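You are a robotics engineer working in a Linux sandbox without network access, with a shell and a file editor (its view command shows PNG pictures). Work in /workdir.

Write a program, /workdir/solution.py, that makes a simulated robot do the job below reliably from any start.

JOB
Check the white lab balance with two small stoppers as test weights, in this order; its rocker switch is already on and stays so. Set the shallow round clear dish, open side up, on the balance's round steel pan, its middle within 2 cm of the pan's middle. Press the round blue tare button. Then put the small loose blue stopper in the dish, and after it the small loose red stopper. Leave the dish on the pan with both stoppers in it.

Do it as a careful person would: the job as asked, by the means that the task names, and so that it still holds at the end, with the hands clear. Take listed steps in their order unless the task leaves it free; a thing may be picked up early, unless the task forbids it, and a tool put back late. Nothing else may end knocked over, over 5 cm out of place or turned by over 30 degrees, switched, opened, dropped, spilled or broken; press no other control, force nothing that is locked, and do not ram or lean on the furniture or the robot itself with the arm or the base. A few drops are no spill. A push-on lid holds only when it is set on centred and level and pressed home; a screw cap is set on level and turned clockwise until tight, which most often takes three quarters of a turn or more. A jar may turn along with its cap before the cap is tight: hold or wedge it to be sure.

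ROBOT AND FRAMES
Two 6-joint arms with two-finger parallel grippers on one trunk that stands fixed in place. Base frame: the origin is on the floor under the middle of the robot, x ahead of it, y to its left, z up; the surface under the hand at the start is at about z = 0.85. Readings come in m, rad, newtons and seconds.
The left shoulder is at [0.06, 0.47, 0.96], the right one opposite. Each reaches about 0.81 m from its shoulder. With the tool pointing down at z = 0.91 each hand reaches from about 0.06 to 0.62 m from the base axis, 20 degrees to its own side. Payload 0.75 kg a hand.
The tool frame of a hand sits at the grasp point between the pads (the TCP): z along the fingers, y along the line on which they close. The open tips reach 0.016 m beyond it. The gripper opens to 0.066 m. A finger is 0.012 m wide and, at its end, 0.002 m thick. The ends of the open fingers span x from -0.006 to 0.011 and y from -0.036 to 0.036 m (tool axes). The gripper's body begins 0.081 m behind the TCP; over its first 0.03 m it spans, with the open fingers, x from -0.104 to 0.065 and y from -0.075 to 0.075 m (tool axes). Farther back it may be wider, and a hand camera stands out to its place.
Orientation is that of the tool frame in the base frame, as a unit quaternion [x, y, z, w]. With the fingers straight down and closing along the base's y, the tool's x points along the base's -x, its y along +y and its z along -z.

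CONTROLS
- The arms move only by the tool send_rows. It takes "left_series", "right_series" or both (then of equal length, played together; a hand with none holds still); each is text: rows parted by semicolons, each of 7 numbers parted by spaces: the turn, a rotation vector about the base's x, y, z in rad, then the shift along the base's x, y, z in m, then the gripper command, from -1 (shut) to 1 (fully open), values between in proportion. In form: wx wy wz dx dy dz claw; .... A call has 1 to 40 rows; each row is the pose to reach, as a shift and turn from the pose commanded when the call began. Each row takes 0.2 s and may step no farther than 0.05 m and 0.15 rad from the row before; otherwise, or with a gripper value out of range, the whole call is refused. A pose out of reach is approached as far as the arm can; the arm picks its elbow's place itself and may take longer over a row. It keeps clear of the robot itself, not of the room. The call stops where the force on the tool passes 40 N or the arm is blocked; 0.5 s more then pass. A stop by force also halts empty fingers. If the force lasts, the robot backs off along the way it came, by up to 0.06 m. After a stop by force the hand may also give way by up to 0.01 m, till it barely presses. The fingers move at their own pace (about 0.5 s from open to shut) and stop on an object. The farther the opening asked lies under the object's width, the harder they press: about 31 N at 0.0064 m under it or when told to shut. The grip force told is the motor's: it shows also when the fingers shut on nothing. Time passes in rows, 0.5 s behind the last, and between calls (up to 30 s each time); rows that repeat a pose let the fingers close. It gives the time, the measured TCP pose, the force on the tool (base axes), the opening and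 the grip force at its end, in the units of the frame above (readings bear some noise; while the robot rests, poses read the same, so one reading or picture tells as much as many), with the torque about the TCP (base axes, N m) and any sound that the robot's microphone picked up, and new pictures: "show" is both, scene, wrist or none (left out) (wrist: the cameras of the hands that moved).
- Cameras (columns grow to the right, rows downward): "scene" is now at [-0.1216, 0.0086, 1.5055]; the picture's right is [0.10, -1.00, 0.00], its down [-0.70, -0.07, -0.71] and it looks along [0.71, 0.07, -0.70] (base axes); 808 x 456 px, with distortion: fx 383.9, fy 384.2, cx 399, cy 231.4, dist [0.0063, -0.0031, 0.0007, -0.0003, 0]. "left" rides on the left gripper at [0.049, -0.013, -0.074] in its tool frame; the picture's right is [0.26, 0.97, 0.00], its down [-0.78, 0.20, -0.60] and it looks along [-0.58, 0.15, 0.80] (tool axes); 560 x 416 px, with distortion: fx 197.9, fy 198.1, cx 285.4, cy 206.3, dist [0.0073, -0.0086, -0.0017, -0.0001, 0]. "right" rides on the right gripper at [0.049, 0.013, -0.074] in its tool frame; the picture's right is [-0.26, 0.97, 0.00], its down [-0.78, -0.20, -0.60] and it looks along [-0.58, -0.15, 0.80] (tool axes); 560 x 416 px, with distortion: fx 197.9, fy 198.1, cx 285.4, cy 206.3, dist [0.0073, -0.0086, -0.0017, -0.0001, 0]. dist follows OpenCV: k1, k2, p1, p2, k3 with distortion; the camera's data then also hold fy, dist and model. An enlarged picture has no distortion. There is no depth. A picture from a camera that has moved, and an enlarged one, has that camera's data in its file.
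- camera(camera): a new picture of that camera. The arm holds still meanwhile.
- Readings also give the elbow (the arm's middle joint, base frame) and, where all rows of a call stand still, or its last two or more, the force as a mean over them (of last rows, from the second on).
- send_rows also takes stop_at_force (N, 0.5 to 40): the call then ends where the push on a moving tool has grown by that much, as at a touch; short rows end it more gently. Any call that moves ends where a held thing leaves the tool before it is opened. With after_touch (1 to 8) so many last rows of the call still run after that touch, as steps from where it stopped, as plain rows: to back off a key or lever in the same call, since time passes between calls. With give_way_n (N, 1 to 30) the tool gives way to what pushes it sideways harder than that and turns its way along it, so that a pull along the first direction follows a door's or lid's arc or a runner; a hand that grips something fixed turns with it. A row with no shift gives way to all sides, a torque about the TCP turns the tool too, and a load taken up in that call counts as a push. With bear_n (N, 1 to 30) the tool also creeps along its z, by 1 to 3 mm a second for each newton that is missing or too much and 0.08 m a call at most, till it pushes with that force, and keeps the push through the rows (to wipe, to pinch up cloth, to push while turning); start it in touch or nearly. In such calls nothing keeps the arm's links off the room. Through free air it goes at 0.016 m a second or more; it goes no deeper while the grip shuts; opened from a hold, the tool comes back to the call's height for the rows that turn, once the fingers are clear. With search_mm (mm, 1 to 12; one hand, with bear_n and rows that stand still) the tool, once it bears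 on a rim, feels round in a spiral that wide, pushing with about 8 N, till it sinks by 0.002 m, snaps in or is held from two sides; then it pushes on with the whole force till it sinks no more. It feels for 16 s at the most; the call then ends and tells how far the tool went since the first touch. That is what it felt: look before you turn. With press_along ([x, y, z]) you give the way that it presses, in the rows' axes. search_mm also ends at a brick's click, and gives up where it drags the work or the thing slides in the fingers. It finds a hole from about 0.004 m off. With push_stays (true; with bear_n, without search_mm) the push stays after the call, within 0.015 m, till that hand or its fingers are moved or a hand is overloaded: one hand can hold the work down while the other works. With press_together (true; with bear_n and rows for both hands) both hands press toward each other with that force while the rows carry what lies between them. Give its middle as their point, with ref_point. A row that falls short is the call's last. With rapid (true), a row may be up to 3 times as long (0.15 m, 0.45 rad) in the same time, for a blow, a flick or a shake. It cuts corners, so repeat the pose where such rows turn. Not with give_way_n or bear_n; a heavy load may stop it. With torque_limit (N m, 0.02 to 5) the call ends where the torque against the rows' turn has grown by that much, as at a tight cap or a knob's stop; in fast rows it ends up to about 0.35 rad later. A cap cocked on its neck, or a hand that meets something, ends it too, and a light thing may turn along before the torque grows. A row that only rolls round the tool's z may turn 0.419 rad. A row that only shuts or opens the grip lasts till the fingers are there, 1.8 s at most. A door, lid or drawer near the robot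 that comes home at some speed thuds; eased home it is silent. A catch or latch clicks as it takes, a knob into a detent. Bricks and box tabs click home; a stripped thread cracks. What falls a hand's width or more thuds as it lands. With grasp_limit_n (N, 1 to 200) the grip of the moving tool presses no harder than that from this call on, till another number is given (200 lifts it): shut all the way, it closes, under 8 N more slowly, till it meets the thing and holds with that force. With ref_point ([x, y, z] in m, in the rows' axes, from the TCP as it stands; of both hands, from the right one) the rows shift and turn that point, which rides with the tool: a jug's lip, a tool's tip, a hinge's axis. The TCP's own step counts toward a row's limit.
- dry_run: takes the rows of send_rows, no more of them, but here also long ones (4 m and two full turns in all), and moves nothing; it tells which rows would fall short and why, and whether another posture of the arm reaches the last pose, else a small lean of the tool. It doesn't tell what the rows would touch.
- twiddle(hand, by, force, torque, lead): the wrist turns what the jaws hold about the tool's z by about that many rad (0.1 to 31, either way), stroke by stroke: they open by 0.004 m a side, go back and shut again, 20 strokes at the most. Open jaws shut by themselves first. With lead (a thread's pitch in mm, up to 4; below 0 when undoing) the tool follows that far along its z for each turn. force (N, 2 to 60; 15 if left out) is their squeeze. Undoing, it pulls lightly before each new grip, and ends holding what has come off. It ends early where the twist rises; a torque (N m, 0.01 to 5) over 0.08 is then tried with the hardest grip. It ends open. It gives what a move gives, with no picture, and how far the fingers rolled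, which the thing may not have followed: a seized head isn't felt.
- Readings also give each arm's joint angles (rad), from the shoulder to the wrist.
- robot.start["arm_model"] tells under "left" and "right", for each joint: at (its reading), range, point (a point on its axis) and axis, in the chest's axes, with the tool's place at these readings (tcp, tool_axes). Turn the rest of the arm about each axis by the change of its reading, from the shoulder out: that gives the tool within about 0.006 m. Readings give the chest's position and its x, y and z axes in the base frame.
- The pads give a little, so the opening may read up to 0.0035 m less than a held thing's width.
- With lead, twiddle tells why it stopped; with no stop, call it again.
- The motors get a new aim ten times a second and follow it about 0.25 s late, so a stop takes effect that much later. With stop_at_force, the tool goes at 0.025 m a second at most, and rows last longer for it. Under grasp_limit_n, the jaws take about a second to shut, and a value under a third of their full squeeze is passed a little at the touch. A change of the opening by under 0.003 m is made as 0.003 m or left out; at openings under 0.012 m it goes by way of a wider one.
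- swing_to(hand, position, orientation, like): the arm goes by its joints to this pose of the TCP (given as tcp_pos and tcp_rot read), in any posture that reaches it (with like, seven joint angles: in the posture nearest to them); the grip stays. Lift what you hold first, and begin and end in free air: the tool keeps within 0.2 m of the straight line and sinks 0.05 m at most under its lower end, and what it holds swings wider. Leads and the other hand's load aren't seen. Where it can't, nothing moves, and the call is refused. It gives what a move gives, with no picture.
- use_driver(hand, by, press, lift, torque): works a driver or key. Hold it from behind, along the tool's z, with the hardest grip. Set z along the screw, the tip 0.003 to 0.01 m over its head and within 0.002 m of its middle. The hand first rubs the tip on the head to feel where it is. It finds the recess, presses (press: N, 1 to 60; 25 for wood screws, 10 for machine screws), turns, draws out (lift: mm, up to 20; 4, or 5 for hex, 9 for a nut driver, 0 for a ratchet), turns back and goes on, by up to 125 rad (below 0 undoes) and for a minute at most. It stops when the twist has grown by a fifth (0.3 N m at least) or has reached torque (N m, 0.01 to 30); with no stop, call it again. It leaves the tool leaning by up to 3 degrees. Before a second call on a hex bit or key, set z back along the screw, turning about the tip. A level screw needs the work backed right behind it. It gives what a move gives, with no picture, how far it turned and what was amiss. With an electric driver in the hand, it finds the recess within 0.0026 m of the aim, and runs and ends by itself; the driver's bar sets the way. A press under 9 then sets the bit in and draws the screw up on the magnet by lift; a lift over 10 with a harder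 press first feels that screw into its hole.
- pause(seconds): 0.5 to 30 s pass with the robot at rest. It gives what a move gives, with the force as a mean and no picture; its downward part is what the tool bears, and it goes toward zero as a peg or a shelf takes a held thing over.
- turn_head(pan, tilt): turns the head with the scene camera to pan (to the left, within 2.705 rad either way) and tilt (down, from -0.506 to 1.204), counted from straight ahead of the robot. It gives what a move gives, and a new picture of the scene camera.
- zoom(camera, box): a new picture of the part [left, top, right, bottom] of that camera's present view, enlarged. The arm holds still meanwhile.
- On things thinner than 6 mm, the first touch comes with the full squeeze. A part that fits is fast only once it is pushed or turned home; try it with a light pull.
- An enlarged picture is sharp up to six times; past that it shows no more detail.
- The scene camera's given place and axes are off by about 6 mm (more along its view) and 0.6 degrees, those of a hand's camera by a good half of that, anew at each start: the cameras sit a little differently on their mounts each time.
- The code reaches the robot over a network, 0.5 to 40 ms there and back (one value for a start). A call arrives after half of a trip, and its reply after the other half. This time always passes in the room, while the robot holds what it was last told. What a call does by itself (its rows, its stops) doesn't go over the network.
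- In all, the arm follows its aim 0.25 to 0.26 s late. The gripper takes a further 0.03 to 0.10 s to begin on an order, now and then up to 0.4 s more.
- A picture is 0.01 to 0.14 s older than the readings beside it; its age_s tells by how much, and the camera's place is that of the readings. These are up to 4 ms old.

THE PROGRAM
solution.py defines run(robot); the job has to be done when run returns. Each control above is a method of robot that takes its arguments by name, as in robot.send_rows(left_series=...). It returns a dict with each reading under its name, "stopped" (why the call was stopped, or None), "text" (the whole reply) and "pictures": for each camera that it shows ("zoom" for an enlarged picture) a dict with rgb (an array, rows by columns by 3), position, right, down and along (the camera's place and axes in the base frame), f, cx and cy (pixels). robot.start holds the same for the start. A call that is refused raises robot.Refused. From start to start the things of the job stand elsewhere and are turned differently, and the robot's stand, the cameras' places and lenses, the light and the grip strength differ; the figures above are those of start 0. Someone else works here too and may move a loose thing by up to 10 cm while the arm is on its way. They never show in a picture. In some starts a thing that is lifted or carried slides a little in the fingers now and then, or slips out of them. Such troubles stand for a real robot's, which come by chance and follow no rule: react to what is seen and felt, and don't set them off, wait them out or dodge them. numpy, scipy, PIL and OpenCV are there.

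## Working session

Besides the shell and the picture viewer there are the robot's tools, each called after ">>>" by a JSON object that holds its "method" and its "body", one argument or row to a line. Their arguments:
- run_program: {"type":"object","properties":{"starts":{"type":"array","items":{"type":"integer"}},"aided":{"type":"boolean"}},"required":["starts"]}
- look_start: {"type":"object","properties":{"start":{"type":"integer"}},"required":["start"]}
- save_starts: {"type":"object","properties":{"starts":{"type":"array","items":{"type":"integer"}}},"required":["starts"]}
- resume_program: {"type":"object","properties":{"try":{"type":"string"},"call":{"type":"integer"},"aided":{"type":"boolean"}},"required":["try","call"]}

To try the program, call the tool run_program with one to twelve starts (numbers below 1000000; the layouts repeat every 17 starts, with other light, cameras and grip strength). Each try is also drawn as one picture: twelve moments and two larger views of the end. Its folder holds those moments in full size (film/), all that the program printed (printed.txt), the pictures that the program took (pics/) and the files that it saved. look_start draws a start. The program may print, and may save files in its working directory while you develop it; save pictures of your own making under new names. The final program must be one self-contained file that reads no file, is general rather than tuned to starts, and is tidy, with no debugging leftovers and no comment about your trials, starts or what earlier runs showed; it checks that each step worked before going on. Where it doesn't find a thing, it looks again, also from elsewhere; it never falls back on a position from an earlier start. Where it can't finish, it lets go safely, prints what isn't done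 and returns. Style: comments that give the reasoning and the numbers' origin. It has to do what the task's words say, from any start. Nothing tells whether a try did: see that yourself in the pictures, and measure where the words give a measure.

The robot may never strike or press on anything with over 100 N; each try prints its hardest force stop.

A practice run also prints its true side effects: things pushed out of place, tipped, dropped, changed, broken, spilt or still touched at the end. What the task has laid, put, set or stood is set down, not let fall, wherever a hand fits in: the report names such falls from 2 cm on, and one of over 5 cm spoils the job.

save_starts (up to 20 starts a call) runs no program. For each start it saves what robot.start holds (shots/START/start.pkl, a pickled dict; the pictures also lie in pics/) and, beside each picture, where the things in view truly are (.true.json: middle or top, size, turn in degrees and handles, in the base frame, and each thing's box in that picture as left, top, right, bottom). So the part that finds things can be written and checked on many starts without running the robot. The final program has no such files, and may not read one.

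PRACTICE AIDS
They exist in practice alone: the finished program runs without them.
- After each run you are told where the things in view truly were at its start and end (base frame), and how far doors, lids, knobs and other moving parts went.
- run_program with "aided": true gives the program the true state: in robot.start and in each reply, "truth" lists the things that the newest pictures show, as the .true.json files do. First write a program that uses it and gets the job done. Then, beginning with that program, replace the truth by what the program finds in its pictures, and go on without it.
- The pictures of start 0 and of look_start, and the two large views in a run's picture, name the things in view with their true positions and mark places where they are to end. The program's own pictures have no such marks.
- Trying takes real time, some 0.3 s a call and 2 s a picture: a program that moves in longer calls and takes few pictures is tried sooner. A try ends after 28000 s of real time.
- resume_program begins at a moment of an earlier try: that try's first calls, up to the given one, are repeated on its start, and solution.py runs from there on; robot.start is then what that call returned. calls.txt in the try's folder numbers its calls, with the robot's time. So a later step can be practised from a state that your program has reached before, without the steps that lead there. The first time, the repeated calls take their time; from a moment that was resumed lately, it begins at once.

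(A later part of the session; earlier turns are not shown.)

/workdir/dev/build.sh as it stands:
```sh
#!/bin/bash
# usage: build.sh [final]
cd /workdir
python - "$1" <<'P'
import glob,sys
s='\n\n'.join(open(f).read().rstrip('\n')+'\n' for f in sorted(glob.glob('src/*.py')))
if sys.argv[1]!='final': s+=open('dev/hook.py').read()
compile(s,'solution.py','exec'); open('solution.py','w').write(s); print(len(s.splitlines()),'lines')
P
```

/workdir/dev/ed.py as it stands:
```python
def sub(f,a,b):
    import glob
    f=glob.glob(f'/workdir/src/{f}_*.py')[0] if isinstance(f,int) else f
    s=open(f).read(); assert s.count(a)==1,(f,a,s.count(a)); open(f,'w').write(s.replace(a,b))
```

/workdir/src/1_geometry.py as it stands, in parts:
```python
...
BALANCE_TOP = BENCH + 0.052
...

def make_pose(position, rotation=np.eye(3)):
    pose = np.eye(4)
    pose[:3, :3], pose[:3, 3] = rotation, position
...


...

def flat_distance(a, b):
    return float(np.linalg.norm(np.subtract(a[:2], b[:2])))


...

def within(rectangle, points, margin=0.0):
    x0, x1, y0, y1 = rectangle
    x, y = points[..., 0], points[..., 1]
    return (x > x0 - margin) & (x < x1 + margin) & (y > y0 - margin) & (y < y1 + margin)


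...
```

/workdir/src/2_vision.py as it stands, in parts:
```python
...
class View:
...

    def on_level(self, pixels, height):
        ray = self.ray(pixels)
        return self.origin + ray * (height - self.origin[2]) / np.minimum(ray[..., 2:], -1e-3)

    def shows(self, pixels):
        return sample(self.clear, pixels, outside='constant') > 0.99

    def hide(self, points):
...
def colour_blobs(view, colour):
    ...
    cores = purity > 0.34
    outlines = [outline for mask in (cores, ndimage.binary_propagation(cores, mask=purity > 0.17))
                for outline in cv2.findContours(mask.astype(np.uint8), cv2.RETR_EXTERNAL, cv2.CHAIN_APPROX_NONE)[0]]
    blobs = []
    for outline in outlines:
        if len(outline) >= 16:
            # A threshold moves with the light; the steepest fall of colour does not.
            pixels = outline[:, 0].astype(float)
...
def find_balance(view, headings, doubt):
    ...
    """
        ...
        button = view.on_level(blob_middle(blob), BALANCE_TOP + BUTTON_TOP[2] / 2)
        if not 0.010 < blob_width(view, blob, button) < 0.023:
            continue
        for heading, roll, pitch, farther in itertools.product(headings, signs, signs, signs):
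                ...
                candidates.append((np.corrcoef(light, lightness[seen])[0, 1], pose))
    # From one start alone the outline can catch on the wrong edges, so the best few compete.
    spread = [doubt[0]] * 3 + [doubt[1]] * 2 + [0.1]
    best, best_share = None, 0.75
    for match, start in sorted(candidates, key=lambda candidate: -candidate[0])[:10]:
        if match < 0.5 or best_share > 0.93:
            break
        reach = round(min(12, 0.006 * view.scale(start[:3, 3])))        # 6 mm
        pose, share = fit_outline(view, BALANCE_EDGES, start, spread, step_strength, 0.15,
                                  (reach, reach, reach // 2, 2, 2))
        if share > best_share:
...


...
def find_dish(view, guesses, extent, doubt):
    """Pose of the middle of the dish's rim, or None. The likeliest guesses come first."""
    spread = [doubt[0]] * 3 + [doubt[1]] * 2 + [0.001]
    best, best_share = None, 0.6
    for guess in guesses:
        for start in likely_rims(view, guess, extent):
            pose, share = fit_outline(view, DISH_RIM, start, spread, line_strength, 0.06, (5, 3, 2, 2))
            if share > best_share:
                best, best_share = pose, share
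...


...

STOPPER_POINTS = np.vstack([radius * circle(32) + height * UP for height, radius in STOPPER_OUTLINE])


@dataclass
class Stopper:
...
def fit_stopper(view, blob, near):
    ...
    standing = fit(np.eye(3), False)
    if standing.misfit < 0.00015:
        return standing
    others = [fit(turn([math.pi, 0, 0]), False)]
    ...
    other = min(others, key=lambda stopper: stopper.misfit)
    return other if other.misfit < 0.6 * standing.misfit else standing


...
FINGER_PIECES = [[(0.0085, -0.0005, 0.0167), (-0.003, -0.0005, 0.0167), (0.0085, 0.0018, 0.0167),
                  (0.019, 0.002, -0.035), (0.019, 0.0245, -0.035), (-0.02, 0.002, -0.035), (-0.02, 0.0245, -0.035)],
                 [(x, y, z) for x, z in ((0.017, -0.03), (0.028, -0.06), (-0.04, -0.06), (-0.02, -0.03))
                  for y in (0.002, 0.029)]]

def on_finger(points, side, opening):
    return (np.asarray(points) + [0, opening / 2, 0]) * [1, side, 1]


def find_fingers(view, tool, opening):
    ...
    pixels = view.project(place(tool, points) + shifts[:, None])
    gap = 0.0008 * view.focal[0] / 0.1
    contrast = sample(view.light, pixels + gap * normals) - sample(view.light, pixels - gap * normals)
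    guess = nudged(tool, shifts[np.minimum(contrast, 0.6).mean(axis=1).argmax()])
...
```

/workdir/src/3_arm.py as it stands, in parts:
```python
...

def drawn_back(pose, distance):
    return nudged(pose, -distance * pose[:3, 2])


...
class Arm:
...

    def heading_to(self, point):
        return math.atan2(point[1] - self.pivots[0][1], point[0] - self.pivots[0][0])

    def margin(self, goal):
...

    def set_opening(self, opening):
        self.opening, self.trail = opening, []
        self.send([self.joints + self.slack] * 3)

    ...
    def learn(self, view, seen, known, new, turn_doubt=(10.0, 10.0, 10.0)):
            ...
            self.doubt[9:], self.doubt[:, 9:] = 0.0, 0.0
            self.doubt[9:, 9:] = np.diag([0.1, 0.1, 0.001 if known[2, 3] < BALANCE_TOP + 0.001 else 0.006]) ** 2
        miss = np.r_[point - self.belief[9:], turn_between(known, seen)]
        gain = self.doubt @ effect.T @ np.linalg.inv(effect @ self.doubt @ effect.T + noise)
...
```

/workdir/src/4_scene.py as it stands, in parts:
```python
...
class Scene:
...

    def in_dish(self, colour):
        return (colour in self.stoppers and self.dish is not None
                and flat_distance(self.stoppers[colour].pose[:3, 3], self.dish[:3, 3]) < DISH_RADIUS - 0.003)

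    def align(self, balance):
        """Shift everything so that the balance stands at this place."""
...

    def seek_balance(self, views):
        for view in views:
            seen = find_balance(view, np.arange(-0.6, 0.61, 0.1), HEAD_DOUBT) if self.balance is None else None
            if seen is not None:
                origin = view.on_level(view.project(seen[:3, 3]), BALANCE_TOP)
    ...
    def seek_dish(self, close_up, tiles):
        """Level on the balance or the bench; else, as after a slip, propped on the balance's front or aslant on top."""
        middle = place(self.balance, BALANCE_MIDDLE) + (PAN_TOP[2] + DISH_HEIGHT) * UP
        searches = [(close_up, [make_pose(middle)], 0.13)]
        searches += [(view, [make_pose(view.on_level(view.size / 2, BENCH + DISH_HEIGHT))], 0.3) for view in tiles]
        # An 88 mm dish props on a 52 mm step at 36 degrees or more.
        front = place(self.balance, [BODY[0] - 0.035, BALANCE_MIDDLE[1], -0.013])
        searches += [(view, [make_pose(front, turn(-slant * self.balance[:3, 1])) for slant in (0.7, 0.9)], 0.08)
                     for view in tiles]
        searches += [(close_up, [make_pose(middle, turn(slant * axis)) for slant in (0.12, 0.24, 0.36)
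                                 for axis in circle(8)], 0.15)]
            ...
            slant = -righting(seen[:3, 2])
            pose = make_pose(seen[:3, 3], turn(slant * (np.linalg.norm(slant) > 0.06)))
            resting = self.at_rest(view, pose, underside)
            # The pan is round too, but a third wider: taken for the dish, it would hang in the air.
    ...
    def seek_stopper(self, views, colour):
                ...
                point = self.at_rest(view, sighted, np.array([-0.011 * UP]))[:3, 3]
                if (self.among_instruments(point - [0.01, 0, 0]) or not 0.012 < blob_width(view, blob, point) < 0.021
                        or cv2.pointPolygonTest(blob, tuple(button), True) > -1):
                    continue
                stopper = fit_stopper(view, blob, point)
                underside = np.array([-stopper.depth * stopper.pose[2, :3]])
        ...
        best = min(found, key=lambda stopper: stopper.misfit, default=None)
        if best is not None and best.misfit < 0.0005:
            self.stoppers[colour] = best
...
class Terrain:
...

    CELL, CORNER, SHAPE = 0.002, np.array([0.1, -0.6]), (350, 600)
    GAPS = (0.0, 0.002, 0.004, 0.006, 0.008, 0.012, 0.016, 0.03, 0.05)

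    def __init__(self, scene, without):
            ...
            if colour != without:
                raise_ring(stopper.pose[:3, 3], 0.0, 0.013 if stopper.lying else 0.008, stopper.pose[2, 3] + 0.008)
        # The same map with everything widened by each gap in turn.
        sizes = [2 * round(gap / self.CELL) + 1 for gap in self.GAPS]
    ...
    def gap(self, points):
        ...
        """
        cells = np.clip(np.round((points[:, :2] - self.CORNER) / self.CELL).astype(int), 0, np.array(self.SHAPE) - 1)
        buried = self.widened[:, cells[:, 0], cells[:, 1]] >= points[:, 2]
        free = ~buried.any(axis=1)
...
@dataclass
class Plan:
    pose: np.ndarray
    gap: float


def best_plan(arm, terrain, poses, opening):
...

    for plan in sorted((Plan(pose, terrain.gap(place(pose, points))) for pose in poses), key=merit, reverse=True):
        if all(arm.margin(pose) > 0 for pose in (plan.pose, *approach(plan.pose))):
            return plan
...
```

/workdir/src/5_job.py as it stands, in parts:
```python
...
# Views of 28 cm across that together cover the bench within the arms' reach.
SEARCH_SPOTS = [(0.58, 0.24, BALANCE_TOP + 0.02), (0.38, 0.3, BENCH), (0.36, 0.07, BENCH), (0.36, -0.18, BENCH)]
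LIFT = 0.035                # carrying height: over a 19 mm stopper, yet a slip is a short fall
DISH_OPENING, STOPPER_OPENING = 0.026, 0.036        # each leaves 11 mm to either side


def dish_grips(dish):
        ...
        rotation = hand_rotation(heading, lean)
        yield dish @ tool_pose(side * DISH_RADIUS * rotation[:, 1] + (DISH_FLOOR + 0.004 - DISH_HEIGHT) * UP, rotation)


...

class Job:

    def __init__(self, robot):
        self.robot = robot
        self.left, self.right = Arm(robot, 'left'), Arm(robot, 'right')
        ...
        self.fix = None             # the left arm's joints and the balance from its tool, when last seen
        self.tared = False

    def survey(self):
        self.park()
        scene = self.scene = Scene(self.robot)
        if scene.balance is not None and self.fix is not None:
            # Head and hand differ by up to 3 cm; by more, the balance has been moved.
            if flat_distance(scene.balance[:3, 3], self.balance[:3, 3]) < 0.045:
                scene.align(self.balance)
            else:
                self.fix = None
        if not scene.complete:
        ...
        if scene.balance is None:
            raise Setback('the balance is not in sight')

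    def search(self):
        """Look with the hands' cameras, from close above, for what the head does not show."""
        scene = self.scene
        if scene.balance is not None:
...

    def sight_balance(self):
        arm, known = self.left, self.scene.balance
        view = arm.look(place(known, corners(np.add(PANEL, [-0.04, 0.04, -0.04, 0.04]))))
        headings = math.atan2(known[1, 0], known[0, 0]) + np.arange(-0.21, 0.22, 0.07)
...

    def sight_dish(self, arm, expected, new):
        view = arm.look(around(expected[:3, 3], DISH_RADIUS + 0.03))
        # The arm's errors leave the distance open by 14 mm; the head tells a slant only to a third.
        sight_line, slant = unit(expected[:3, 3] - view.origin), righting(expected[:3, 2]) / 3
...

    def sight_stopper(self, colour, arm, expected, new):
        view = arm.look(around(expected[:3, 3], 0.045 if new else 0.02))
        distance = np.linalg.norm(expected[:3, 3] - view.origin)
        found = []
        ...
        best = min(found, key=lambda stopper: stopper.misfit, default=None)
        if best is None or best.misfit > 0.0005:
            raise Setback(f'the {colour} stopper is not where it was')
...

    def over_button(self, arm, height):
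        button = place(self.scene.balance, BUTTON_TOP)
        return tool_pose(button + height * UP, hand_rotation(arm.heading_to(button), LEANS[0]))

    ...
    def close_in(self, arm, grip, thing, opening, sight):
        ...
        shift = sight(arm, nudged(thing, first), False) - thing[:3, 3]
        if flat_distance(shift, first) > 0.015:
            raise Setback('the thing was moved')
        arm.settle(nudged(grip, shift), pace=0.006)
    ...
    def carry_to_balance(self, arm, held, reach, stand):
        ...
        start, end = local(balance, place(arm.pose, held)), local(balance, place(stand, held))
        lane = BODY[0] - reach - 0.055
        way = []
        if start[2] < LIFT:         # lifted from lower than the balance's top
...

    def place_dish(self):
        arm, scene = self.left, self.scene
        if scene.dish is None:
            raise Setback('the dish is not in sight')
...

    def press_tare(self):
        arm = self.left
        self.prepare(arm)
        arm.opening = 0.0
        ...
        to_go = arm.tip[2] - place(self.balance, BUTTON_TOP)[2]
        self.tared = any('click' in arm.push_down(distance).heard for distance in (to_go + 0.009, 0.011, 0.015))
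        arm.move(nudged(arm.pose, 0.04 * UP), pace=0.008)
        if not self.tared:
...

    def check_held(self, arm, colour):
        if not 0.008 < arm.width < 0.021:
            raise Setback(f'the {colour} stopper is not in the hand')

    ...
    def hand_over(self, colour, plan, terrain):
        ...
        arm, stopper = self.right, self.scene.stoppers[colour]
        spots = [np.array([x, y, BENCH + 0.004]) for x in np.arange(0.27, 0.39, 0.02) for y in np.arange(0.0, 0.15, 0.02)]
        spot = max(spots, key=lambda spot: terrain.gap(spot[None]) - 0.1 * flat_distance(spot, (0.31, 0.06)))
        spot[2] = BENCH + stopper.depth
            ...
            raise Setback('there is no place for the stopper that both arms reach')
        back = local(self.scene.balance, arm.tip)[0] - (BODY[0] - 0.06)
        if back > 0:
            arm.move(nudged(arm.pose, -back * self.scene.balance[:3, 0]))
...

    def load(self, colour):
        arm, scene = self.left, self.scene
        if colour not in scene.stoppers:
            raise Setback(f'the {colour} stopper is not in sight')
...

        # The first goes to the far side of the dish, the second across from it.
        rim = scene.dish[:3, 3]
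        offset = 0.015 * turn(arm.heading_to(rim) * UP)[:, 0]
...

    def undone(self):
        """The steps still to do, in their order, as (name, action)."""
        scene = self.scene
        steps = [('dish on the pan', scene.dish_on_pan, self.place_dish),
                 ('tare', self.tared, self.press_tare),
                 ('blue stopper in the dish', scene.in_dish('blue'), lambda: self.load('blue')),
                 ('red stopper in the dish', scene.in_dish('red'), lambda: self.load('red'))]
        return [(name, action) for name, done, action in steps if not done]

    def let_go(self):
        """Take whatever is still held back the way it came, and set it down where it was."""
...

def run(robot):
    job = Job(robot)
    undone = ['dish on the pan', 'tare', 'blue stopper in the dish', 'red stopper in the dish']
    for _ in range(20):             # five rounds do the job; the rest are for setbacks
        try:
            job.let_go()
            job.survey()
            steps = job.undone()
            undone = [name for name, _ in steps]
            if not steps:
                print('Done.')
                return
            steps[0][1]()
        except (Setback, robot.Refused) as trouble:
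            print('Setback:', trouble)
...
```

```bash
cd /workdir && cp -r src /tmp/src_before_tidy && cat > /tmp/tidy.py <<'EOF'
exec(open('dev/ed.py').read())
# ---- geometry
sub(1, '''def make_pose(position, rotation=np.eye(3)):
''', '''def make_pose(position, rotation=np.eye(3)):
''')
sub(1, '''def flat_distance(a, b):
    return''', '''def flat_distance(a, b):
    """Distance as seen from above."""
    return''')
sub(1, '''def within(rectangle, points, margin=0.0):
    x0, x1, y0, y1 = rectangle
    x, y = points[..., 0], points[..., 1]
    return (x > x0 - margin) & (x < x1 + margin) & (y > y0 - margin) & (y < y1 + margin)
''', '''def within(rectangle, points):
    x0, x1, y0, y1 = rectangle
    x, y = points[..., 0], points[..., 1]
    return (x > x0) & (x < x1) & (y > y0) & (y < y1)
''')
# ---- vision
sub(2, '''    def on_level(self, pixels, height):
''', '''    def on_level(self, pixels, height):
        """Where the lines of sight through these pixels come down to this height."""
''')
sub(2, '''    def shows(self, pixels):
''', '''    def shows(self, pixels):
        """Which of these pixels are in the picture and not ruled out."""
''')
sub(2, '''    outlines = [outline for mask in (cores, ndimage.binary_propagation(cores, mask=purity > 0.17))
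                for outline in cv2.findContours(mask.astype(np.uint8), cv2.RETR_EXTERNAL, cv2.CHAIN_APPROX_NONE)[0]]
''', '''    masks = np.array([cores, ndimage.binary_propagation(cores, mask=purity > 0.17)], np.uint8)
    outlines = [outline for mask in masks
                for outline in cv2.findContours(mask, cv2.RETR_EXTERNAL, cv2.CHAIN_APPROX_NONE)[0]]
''')
sub(2, '''        if len(outline) >= 16:
''', '''        if len(outline) >= 16:      # anything under 5 pixels across is grain
''')
sub(2, '''        if not 0.010 < blob_width(view, blob, button) < 0.023:
''', '''        if not 0.010 < blob_width(view, blob, button) < 0.023:       # the button covers about 16 mm
''')
sub(2, '''    # From one start alone the outline can catch on the wrong edges, so the best few compete.
''', '''    # From one guess alone the outline can catch on the wrong edges, so the best few compete.
    # The true pose puts over nine tenths of it on edges; under three quarters is no balance.
''')
sub(2, '''    for match, start in sorted(candidates, key=lambda candidate: -candidate[0])[:10]:
        if match < 0.5 or best_share > 0.93:
            break
        reach = round(min(12, 0.006 * view.scale(start[:3, 3])))        # 6 mm
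        pose, share = fit_outline(view, BALANCE_EDGES, start, spread, step_strength, 0.15,
''', '''    for match, guess in sorted(candidates, key=lambda candidate: -candidate[0])[:10]:
        if match < 0.5 or best_share > 0.93:
            break
        reach = round(min(12, 0.006 * view.scale(guess[:3, 3])))        # 6 mm
        pose, share = fit_outline(view, BALANCE_EDGES, guess, spread, step_strength, 0.15,
''')
sub(2, '''    """Pose of the middle of the dish's rim, or None. The likeliest guesses come first."""
    spread''', '''    """Pose of the middle of the dish's rim, or None. The likeliest guesses come first.

    The rim's line is faint (6 % darker than the ground will do) and fades in places,
    so four fifths of it settle the search, and under three fifths is no dish.
    """
    spread''')
sub(2, '''        for start in likely_rims(view, guess, extent):
            pose, share = fit_outline(view, DISH_RIM, start, spread, line_strength, 0.06, (5, 3, 2, 2))
''', '''        for rim in likely_rims(view, guess, extent):
            pose, share = fit_outline(view, DISH_RIM, rim, spread, line_strength, 0.06, (5, 3, 2, 2))
''')
sub(2, '''STOPPER_POINTS = np.vstack([radius * circle(32) + height * UP for height, radius in STOPPER_OUTLINE])
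''', '''STOPPER_POINTS = np.vstack([radius * circle(32) + height * UP for height, radius in STOPPER_OUTLINE])
# A stopper's outline fits the model to about 0.15 mm; one over three times as far off is something else.
USUAL_MISFIT, WORST_MISFIT = 0.00015, 0.0005
''')
sub(2, '''    if standing.misfit < 0.00015:
''', '''    if standing.misfit < USUAL_MISFIT:
''')
sub(2, '''    return other if other.misfit < 0.6 * standing.misfit else standing
''', '''    # With more poses to choose from, one of them fits a little better by chance.
    return other if other.misfit < 0.6 * standing.misfit else standing
''')
sub(2, '''                  (0.019, 0.002, -0.035), (0.019, 0.0245, -0.035), (-0.02, 0.002, -0.035), (-0.02, 0.0245, -0.035)],
''', '''                  *((x, y, -0.035) for x in (0.019, -0.02) for y in (0.002, 0.0245))],
''')
sub(2, '''def on_finger(points, side, opening):
''', '''def on_finger(points, side, opening):
    """Points of one finger (side is 1 or -1) in the tool's frame, at this opening."""
''')
sub(2, '''    gap = 0.0008 * view.focal[0] / 0.1
''', '''    gap = 0.0008 * view.focal[0] / 0.1          # 0.8 mm at the fingers' distance of 10 cm
''')
# ---- arm
sub(3, '''def drawn_back(pose, distance):
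''', '''def drawn_back(pose, distance):
    """The hand's pose moved back along its fingers."""
''')
sub(3, '''    def heading_to(self, point):
''', '''    def heading_to(self, point):
        """Direction from the shoulder to a point, as seen from above."""
''')
sub(3, '''    def set_opening(self, opening):
''', '''    def set_opening(self, opening):
        """Open or shut the fingers where the hand is; three rows give them the 0.5 s they need."""
''')
sub(3, '''            self.doubt[9:, 9:] = np.diag([0.1, 0.1, 0.001 if known[2, 3] < BALANCE_TOP + 0.001 else 0.006]) ** 2
''', '''            # Heights up to the balance's top are sure; above it they rest on the head's view.
            height_doubt = 0.001 if known[2, 3] < BALANCE_TOP + 0.001 else 0.006
            self.doubt[9:, 9:] = np.diag([0.1, 0.1, height_doubt]) ** 2
''')
# ---- scene
sub(4, '''    def in_dish(self, colour):
        return (colour in self.stoppers and self.dish is not None
                and flat_distance(self.stoppers[colour].pose[:3, 3], self.dish[:3, 3]) < DISH_RADIUS - 0.003)
''', '''    def in_dish(self, colour):
        """Inside, a stopper's middle is 7 mm or more short of the rim; outside, as far beyond."""
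        return (colour in self.stoppers and self.dish is not None
                and flat_distance(self.stoppers[colour].pose[:3, 3], self.dish[:3, 3]) < DISH_RADIUS - 0.003)
''')
sub(4, '''    def seek_balance(self, views):
        for view in views:
''', '''    def seek_balance(self, views):
        """The balance faces the robot, give or take 35 degrees."""
        for view in views:
''')
sub(4, '''        """Level on the balance or the bench; else, as after a slip, propped on the balance's front or aslant on top."""
        middle = place(self.balance, BALANCE_MIDDLE) + (PAN_TOP[2] + DISH_HEIGHT) * UP
        searches = [(close_up, [make_pose(middle)], 0.13)]
        searches += [(view, [make_pose(view.on_level(view.size / 2, BENCH + DISH_HEIGHT))], 0.3) for view in tiles]
        # An 88 mm dish props on a 52 mm step at 36 degrees or more.
        front = place(self.balance, [BODY[0] - 0.035, BALANCE_MIDDLE[1], -0.013])
        searches += [(view, [make_pose(front, turn(-slant * self.balance[:3, 1])) for slant in (0.7, 0.9)], 0.08)
                     for view in tiles]
''', '''        """Look for it level on the balance, then level on the bench.

        After a slip it may also be propped against the balance's front, or lie aslant on its top.
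        """
        middle = place(self.balance, BALANCE_MIDDLE) + (PAN_TOP[2] + DISH_HEIGHT) * UP
        searches = [(close_up, [make_pose(middle)], 0.13)]
        searches += [(view, [make_pose(view.on_level(view.size / 2, BENCH + DISH_HEIGHT))], 0.3)
                     for view in tiles]
        # An 88 mm dish props on a 52 mm step at 36 degrees or more.
        front = place(self.balance, [BODY[0] - 0.035, BALANCE_MIDDLE[1], -0.013])
        propped = [make_pose(front, turn(-slant * self.balance[:3, 1])) for slant in (0.7, 0.9)]
        searches += [(view, propped, 0.08) for view in tiles]
''')
sub(4, '''            pose = make_pose(seen[:3, 3], turn(slant * (np.linalg.norm(slant) > 0.06)))
''', '''            pose = make_pose(seen[:3, 3], turn(slant * (np.linalg.norm(slant) > 0.06)))      # less is the fit's error
'''.replace("      # less is the fit's error", "     # less is noise"))
sub(4, '''                if (self.among_instruments(point - [0.01, 0, 0]) or not 0.012 < blob_width(view, blob, point) < 0.021
                        or cv2.pointPolygonTest(blob, tuple(button), True) > -1):
                    continue
''', '''                if (not 0.012 < blob_width(view, blob, point) < 0.021        # a stopper covers about 16 mm
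                        or self.among_instruments(point - [0.01, 0, 0])
                        or cv2.pointPolygonTest(blob, tuple(button), True) > -1):
                    continue
''')
sub(4, '''best.misfit < 0.0005:''', '''best.misfit < WORST_MISFIT:''')
sub(4, '''    CELL, CORNER, SHAPE = 0.002, np.array([0.1, -0.6]), (350, 600)
''', '''    CELL, CORNER, SHAPE = 0.002, np.array([0.1, -0.6]), (350, 600)      # 0.7 by 1.2 m of bench
''')
sub(4, '''                raise_ring(stopper.pose[:3, 3], 0.0, 0.013 if stopper.lying else 0.008, stopper.pose[2, 3] + 0.008)
''', '''                radius = 0.013 if stopper.lying else 0.008
                raise_ring(stopper.pose[:3, 3], 0.0, radius, stopper.pose[2, 3] + 0.008)
''')
sub(4, '''        cells = np.clip(np.round((points[:, :2] - self.CORNER) / self.CELL).astype(int), 0, np.array(self.SHAPE) - 1)
''', '''        cells = np.round((points[:, :2] - self.CORNER) / self.CELL).astype(int)
        cells = np.clip(cells, 0, np.array(self.SHAPE) - 1)
''')
sub(4, '''class Plan:
    pose: np.ndarray
    gap: float
''', '''class Plan:
    pose: np.ndarray        # of the tool
    gap: float              # room round the hand there
''')
sub(4, '''    for plan in sorted((Plan(pose, terrain.gap(place(pose, points))) for pose in poses), key=merit, reverse=True):
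''', '''    plans = [Plan(pose, terrain.gap(place(pose, points))) for pose in poses]
    for plan in sorted(plans, key=merit, reverse=True):
''')
# ---- job
sub(5, '''SEARCH_SPOTS = [(0.58, 0.24, BALANCE_TOP + 0.02), (0.38, 0.3, BENCH), (0.36, 0.07, BENCH), (0.36, -0.18, BENCH)]
''', '''SEARCH_SPOTS = [(0.58, 0.24, BALANCE_TOP + 0.02), (0.38, 0.3, BENCH), (0.36, 0.07, BENCH),
                (0.36, -0.18, BENCH)]
''')
sub(5, '''DISH_OPENING, STOPPER_OPENING = 0.026, 0.036        # each leaves 11 mm to either side
''', '''DISH_OPENING, STOPPER_OPENING = 0.026, 0.036        # each leaves 11 mm to either side
ROUNDS = 20                 # four steps do the job; the rest are for hand-overs and setbacks
''')
sub(5, '''        yield dish @ tool_pose(side * DISH_RADIUS * rotation[:, 1] + (DISH_FLOOR + 0.004 - DISH_HEIGHT) * UP, rotation)
''', '''        tip = side * DISH_RADIUS * rotation[:, 1] + (DISH_FLOOR + 0.004 - DISH_HEIGHT) * UP
        yield dish @ tool_pose(tip, rotation)
''')
sub(5, '''class Job:

    def __init__''', '''class Job:
    """The steps of the job. The balance stands on the left, so the left arm does them."""

    def __init__''')
sub(5, '''        self.tared = False

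    def survey(self):
        self.park()
''', '''        self.tared = False
        self.steps = {'dish on the pan': self.place_dish,
                      'tare': self.press_tare,
                      'blue stopper in the dish': functools.partial(self.load, 'blue'),
                      'red stopper in the dish': functools.partial(self.load, 'red')}
        self.undone = list(self.steps)

    def survey(self):
        """With the hands clear, find the things and tell which steps are still to do."""
        self.park()
''')
sub(5, '''            raise Setback('the balance is not in sight')

''', '''            raise Setback('the balance is not in sight')
        done = (scene.dish_on_pan, self.tared, scene.in_dish('blue'), scene.in_dish('red'))
        self.undone = [name for name, holds in zip(self.steps, done) if not holds]

''')
sub(5, '''    def sight_balance(self):
''', '''    def sight_balance(self):
        """The balance is level and of known height, so a look at it also shows how the hand leans."""
''')
sub(5, '''    def sight_dish(self, arm, expected, new):
''', '''    def sight_dish(self, arm, expected, new):
        """Where the middle of its rim is; new tells that this is the first look at it."""
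''')
sub(5, '''    def sight_stopper(self, colour, arm, expected, new):
''', '''    def sight_stopper(self, colour, arm, expected, new):
        """Where the middle of its head is. A patch that a finger cuts into is not trusted."""
''')
sub(5, '''best.misfit > 0.0005:''', '''best.misfit > WORST_MISFIT:''')
sub(5, '''    def over_button(self, arm, height):
''', '''    def over_button(self, arm, height):
        """The hand's pose with its tips this high over the tare button, as the survey shows it."""
''')
sub(5, '''        if flat_distance(shift, first) > 0.015:
''', '''        if flat_distance(shift, first) > 0.015:         # two looks agree to a few millimetres
''')
sub(5, '''        lane = BODY[0] - reach - 0.055
''', '''        lane = BODY[0] - reach - 0.055          # room for the fingers and for the arm's trailing
''')
sub(5, '''    def place_dish(self):
''', '''    def place_dish(self):
        """Pinch the dish by its wall, as it is wider than the gripper opens, and set it on the pan."""
''')
sub(5, '''    def press_tare(self):
''', '''    def press_tare(self):
        """Press the button with the shut fingertips, a little harder each time, until it clicks."""
''')
sub(5, '''        self.tared = any('click' in arm.push_down(distance).heard for distance in (to_go + 0.009, 0.011, 0.015))
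''', '''        pushes = (arm.push_down(distance) for distance in (to_go + 0.009, 0.011, 0.015))
        self.tared = any('click' in push.heard for push in pushes)
''')
sub(5, '''    def check_held(self, arm, colour):
''', '''    def check_held(self, arm, colour):
        """A stopper is 14 mm wide and 19 mm long, and the pads give by up to 3.5 mm."""
''')
sub(5, '''        spots = [np.array([x, y, BENCH + 0.004]) for x in np.arange(0.27, 0.39, 0.02) for y in np.arange(0.0, 0.15, 0.02)]
''', '''        # Both arms reach this patch of bench; of its clear spots, one near its middle is taken.
        spots = [np.array([x, y, BENCH + 0.004])
                 for x in np.arange(0.27, 0.39, 0.02) for y in np.arange(0.0, 0.15, 0.02)]
''')
sub(5, '''        back = local(self.scene.balance, arm.tip)[0] - (BODY[0] - 0.06)
''', '''        # Before going sideways, get 6 cm clear of the instruments' fronts.
        back = local(self.scene.balance, arm.tip)[0] - (BODY[0] - 0.06)
''')
sub(5, '''    def load(self, colour):
''', '''    def load(self, colour):
        """Put a stopper in the dish; if the right hand has more room to take it, fetch it with that first."""
''')
sub(5, '''        # The first goes to the far side of the dish, the second across from it.
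''', '''        # The first goes to the far side of the dish, the second across from it: 26 mm
        # apart, they leave room for a finger between them and beside the wall.
''')
sub(5, '''    def undone(self):
        """The steps still to do, in their order, as (name, action)."""
        scene = self.scene
        steps = [('dish on the pan', scene.dish_on_pan, self.place_dish),
                 ('tare', self.tared, self.press_tare),
                 ('blue stopper in the dish', scene.in_dish('blue'), lambda: self.load('blue')),
                 ('red stopper in the dish', scene.in_dish('red'), lambda: self.load('red'))]
        return [(name, action) for name, done, action in steps if not done]

''', '')
s = open('src/5_job.py').read()
s = s[:s.index('def run(robot):')] + '''def run(robot):
    """Survey, do the first step that is undone, and so on; the last round only lets go and looks."""
    job = Job(robot)
    for rounds_left in range(ROUNDS, -1, -1):
        try:
            job.let_go()
            job.survey()
            if not job.undone or rounds_left == 0:
                break
            job.steps[job.undone[0]]()
        except (Setback, robot.Refused) as trouble:
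            print('Setback:', trouble)
    print('Not done: ' + ', '.join(job.undone) if job.undone else 'Done.')
'''
open('src/5_job.py', 'w').write(s)
EOF
python /tmp/tidy.py && grep -n "within(" src/*.py && awk 'length>116{print FILENAME": "FNR": "length}' src/*.py; dev/build.sh; python -m pyflakes src/1_geometry.py 2>&1 | head -3
```

```text
src/1_geometry.py:111:def within(rectangle, points):
src/2_vision.py:186:    return spots, (within(DISPLAY, spots) | ~within(PANEL, spots)).astype(float)
src/4_scene.py:56:        return np.where(on_pan, self.pan[2], np.where(within(BODY, spots), BALANCE_TOP, BENCH))
1449 lines
python3.13: No module named pyflakes
```

>>> {"method": "run_program", "body": {
  "starts": [17,18,19,20,21,22,23,24,25,26,27,28],
  "aided": false
}}

```text
start 17: the program ran to its end; ended at 135 s after 103 calls; force stops 0; side effects: none; picture: runs/015_start17/film.png
truly, at the start (base frame, m): petri dish middle [0.322, 0.228, 0.857], turned -3.0 degrees; balance pan top [0.62, 0.31, 0.913], turned -90.0 degrees; balance tare button middle [0.51, 0.276, 0.904], slid to -0.0 (shut 0.0, open 0.002); spare stopper middle [0.459, 0.03, 0.859], turned -105.0 degrees; spare stopper middle [0.305, 0.356, 0.859], turned -23.0 degrees; colorimeter filter dial middle [0.514, -0.466, 0.921], turned to 0.0 degrees (shut 0.0, open 110.0); colorimeter power switch middle [0.479, -0.47, 0.881], turned to -9.0 degrees (shut -9.0, open 9.0); colorimeter read button middle [0.51, -0.411, 0.912], slid to -0.0 (shut 0.0, open 0.002); colorimeter zero button middle [0.51, -0.373, 0.912], slid to -0.0 (shut 0.0, open 0.002); vortex mixer mode dial middle [0.478, -0.597, 0.883], turned to 50.0 degrees (shut 0.0, open 100.0); cream colorimeter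 middle [0.575, -0.425, 0.88], turned -90.0 degrees; vortex mixer speed dial middle [0.478, -0.652, 0.883], turned to 0.0 degrees (shut 0.0, open 140.0); colorimeter lid middle [0.619, -0.385, 0.96], turned to -0.0 degrees (shut 0.0, open 100.0); vortex mixer cup middle [0.577, -0.625, 0.951], slid to -0.0 (shut 0.0, open 0.003); vortex mixer middle [0.565, -0.625, 0.893], turned -90.0 degrees; block heater temperature dial middle [0.468, -0.258, 0.883], turned to 0.0 degrees (shut 0.0, open 110.0)
truly, at the end (base frame, m): petri dish middle [0.62, 0.304, 0.92], turned 26.0 degrees; balance pan top [0.62, 0.31, 0.913], turned -90.0 degrees; balance tare button middle [0.51, 0.276, 0.904], slid to -0.0 (shut 0.0, open 0.002); spare stopper middle [0.636, 0.301, 0.926], turned -116.0 degrees; spare stopper middle [0.605, 0.307, 0.926], turned -3.0 degrees; colorimeter filter dial middle [0.514, -0.466, 0.921], turned to 0.0 degrees (shut 0.0, open 110.0); colorimeter power switch middle [0.479, -0.47, 0.881], turned to -9.0 degrees (shut -9.0, open 9.0); colorimeter read button middle [0.51, -0.411, 0.912], slid to -0.0 (shut 0.0, open 0.002); colorimeter zero button middle [0.51, -0.373, 0.912], slid to -0.0 (shut 0.0, open 0.002); vortex mixer mode dial middle [0.478, -0.597, 0.883], turned to 50.0 degrees (shut 0.0, open 100.0); vortex mixer speed dial middle [0.478, -0.652, 0.883], turned to 0.0 degrees (shut 0.0, open 140.0); vortex mixer cup middle [0.577, -0.625, 0.951], slid to -0.0 (shut 0.0, open 0.003); block heater temperature dial middle [0.468, -0.258, 0.883], turned to 0.0 degrees (shut 0.0, open 110.0); colorimeter lid middle [0.619, -0.385, 0.96], turned to -0.0 degrees (shut 0.0, open 100.0); cream colorimeter middle [0.575, -0.425, 0.88], turned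 -90.0 degrees; tube stopper middle [0.522, -0.744, 0.957], turned -90.0 degrees
truly, parts that move: balance tare button slides from 0 (shut) to 2 (open) mm: -0 at the start, -0 to 2.5 on the way, -0 at the end; colorimeter filter dial turns from 0 (shut) to 110 (open) degrees: 0 at the start, 0 to 0 on the way, 0 at the end; colorimeter power switch turns from -9 (shut) to 9 (open) degrees: -9 at the start, -9 to -9 on the way, -9 at the end; colorimeter read button slides from 0 (shut) to 2 (open) mm: -0 at the start, -0 to -0 on the way, -0 at the end; colorimeter zero button slides from 0 (shut) to 2 (open) mm: -0 at the start, -0 to -0 on the way, -0 at the end; vortex mixer mode dial turns from 0 (shut) to 100 (open) degrees: 50 at the start, 50 to 50 on the way, 50 at the end; vortex mixer speed dial turns from 0 (shut) to 140 (open) degrees: 0 at the start, 0 to 0 on the way, 0 at the end; colorimeter lid turns from 0 (shut) to 100 (open) degrees: -0 at the start, -0 to -0 on the way, -0 at the end
Done.

start 18: the program ran to its end; ended at 135 s after 102 calls; force stops 0; side effects: none; picture: runs/015_start18/film.png
truly, at the start (base frame, m): petri dish middle [0.292, 0.094, 0.857], turned 90.0 degrees; balance pan top [0.62, 0.26, 0.913], turned -90.0 degrees; balance tare button middle [0.51, 0.226, 0.904], slid to -0.0 (shut 0.0, open 0.002); spare stopper middle [0.439, 0.044, 0.859], turned 41.0 degrees; spare stopper middle [0.435, 0.272, 0.859], turned -101.0 degrees; glass thermometer middle [0.41, -0.005, 0.854], turned 0.0 degrees; hotplate stir dial middle [0.488, -0.055, 0.9], turned to 0.0 degrees (shut 0.0, open 180.0); hotplate heat dial middle [0.488, 0.035, 0.9], turned to 270.0 degrees (shut 270.0, open 0.0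); block heater power switch middle [0.478, -0.184, 0.878], turned to -9.0 degrees (shut -9.0, open 9.0); balance power switch middle [0.51, 0.195, 0.903], turned to 9.0 degrees (shut -9.0, open 9.0); block heater timer button middle [0.477, -0.228, 0.878], slid to -0.0 (shut 0.0, open 0.002); lab balance middle [0.585, 0.26, 0.878], turned -90.0 degrees; balance pan middle [0.62, 0.26, 0.907], turned -90.0 degrees; block heater temperature dial middle [0.468, -0.308, 0.883], turned to 0.0 degrees (shut 0.0, open 110.0); hotplate middle [0.63, -0.01, 0.9], turned -90.0 degrees; block heater middle [0.57, -0.25, 0.91], turned -90.0 degrees
truly, at the end (base frame, m): petri dish middle [0.619, 0.256, 0.92], turned 115.0 degrees; balance pan top [0.62, 0.26, 0.913], turned -90.0 degrees; balance tare button middle [0.51, 0.226, 0.904], slid to -0.0 (shut 0.0, open 0.002); spare stopper middle [0.634, 0.25, 0.926], turned 24.0 degrees; spare stopper middle [0.606, 0.26, 0.926], turned -92.0 degrees; colorimeter filter dial middle [0.514, -0.516, 0.921], turned to 0.0 degrees (shut 0.0, open 110.0); colorimeter read button middle [0.51, -0.461, 0.912], slid to -0.0 (shut 0.0, open 0.002); colorimeter zero button middle [0.51, -0.423, 0.912], slid to -0.0 (shut 0.0, open 0.002); colorimeter power switch middle [0.479, -0.52, 0.881], turned to -9.0 degrees (shut -9.0, open 9.0); block heater temperature dial middle [0.468, -0.308, 0.883], turned to 0.0 degrees (shut 0.0, open 110.0); vortex mixer mode dial middle [0.478, -0.647, 0.883], turned to 50.0 degrees (shut 0.0, open 100.0); colorimeter lid middle [0.619, -0.435, 0.96], turned to -0.0 degrees (shut 0.0, open 100.0); cream colorimeter middle [0.575, -0.475, 0.88], turned -90.0 degrees; vortex mixer cup middle [0.577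, -0.675, 0.951], slid to -0.0 (shut 0.0, open 0.003); vortex mixer speed dial middle [0.478, -0.702, 0.883], turned to 0.0 degrees (shut 0.0, open 140.0); block heater timer button middle [0.477, -0.228, 0.878], slid to -0.0 (shut 0.0, open 0.002)
truly, parts that move: balance tare button slides from 0 (shut) to 2 (open) mm: -0 at the start, -0 to 2.5 on the way, -0 at the end; hotplate stir dial turns from 0 (shut) to 180 (open) degrees: 0 at the start, 0 to 0 on the way, 0 at the end; hotplate heat dial turns from 270 (shut) to 0 (open) degrees: 270 at the start, 270 to 270 on the way, 270 at the end; block heater power switch turns from -9 (shut) to 9 (open) degrees: -9 at the start, -9 to -9 on the way, -9 at the end; balance power switch turns from -9 (shut) to 9 (open) degrees: 9 at the start, 9 to 9 on the way, 9 at the end; block heater timer button slides from 0 (shut) to 2 (open) mm: -0 at the start, -0 to -0 on the way, -0 at the end; block heater temperature dial turns from 0 (shut) to 110 (open) degrees: 0 at the start, 0 to 0 on the way, 0 at the end; colorimeter filter dial turns from 0 (shut) to 110 (open) degrees: 0 at the start, 0 to 0 on the way, 0 at the end
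Done.

start 19: the program ran to its end; ended at 143 s after 106 calls; force stops 0; side effects: none; picture: runs/015_start19/film.png
truly, at the start (base frame, m): petri dish middle [0.294, 0.132, 0.857], turned 88.0 degrees; balance pan top [0.62, 0.26, 0.913], turned -90.0 degrees; balance tare button middle [0.51, 0.226, 0.904], slid to -0.0 (shut 0.0, open 0.002); spare stopper middle [0.265, -0.053, 0.859], turned 141.0 degrees; spare stopper middle [0.342, 0.212, 0.859], turned 102.0 degrees; glass thermometer middle [0.41, -0.005, 0.854], turned 0.0 degrees; hotplate stir dial middle [0.488, -0.055, 0.9], turned to 0.0 degrees (shut 0.0, open 180.0); hotplate heat dial middle [0.488, 0.035, 0.9], turned to 270.0 degrees (shut 270.0, open 0.0); block heater power switch middle [0.478, -0.184, 0.878], turned to -9.0 degrees (shut -9.0, open 9.0); balance power switch middle [0.51, 0.195, 0.903], turned to 9.0 degrees (shut -9.0, open 9.0); block heater timer button middle [0.477, -0.228, 0.878], slid to -0.0 (shut 0.0, open 0.002); lab balance middle [0.585, 0.26, 0.878], turned -90.0 degrees; balance pan middle [0.62, 0.26, 0.907], turned -90.0 degrees; hotplate middle [0.63, -0.01, 0.9], turned -90.0 degrees; block heater temperature dial middle [0.468, -0.308, 0.883], turned to 0.0 degrees (shut 0.0, open 110.0); block heater middle [0.57, -0.25, 0.91], turned -90.0 degrees
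truly, at the end (base frame, m): petri dish middle [0.627, 0.264, 0.92], turned 115.0 degrees; balance pan top [0.62, 0.26, 0.913], turned -90.0 degrees; balance tare button middle [0.51, 0.226, 0.904], slid to -0.0 (shut 0.0, open 0.002); spare stopper middle [0.641, 0.263, 0.926], turned 151.0 degrees; spare stopper middle [0.614, 0.266, 0.926], turned 139.0 degrees; colorimeter filter dial middle [0.514, -0.516, 0.921], turned to 0.0 degrees (shut 0.0, open 110.0); colorimeter read button middle [0.51, -0.461, 0.912], slid to -0.0 (shut 0.0, open 0.002); colorimeter zero button middle [0.51, -0.423, 0.912], slid to -0.0 (shut 0.0, open 0.002); colorimeter power switch middle [0.479, -0.52, 0.881], turned to -9.0 degrees (shut -9.0, open 9.0); block heater temperature dial middle [0.468, -0.308, 0.883], turned to 0.0 degrees (shut 0.0, open 110.0); vortex mixer mode dial middle [0.478, -0.647, 0.883], turned to 50.0 degrees (shut 0.0, open 100.0); colorimeter lid middle [0.619, -0.435, 0.96], turned to -0.0 degrees (shut 0.0, open 100.0); cream colorimeter middle [0.575, -0.475, 0.88], turned -90.0 degrees; vortex mixer speed dial middle [0.478, -0.702, 0.883], turned to 0.0 degrees (shut 0.0, open 140.0); vortex mixer cup middle [0.577, -0.675, 0.951], slid to -0.0 (shut 0.0, open 0.003); vortex mixer middle [0.565, -0.675, 0.893], turned -90.0 degrees
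truly, parts that move: balance tare button slides from 0 (shut) to 2 (open) mm: -0 at the start, -0 to 2.5 on the way, -0 at the end; hotplate stir dial turns from 0 (shut) to 180 (open) degrees: 0 at the start, 0 to 0 on the way, 0 at the end; hotplate heat dial turns from 270 (shut) to 0 (open) degrees: 270 at the start, 270 to 270 on the way, 270 at the end; block heater power switch turns from -9 (shut) to 9 (open) degrees: -9 at the start, -9 to -9 on the way, -9 at the end; balance power switch turns from -9 (shut) to 9 (open) degrees: 9 at the start, 9 to 9 on the way, 9 at the end; block heater timer button slides from 0 (shut) to 2 (open) mm: -0 at the start, -0 to -0 on the way, -0 at the end; block heater temperature dial turns from 0 (shut) to 110 (open) degrees: 0 at the start, 0 to 0 on the way, 0 at the end; colorimeter filter dial turns from 0 (shut) to 110 (open) degrees: 0 at the start, 0 to 0 on the way, 0 at the end
Done.

start 20: the program ran to its end; ended at 182 s after 131 calls; force stops 0; side effects: none; picture: runs/015_start20/film.png
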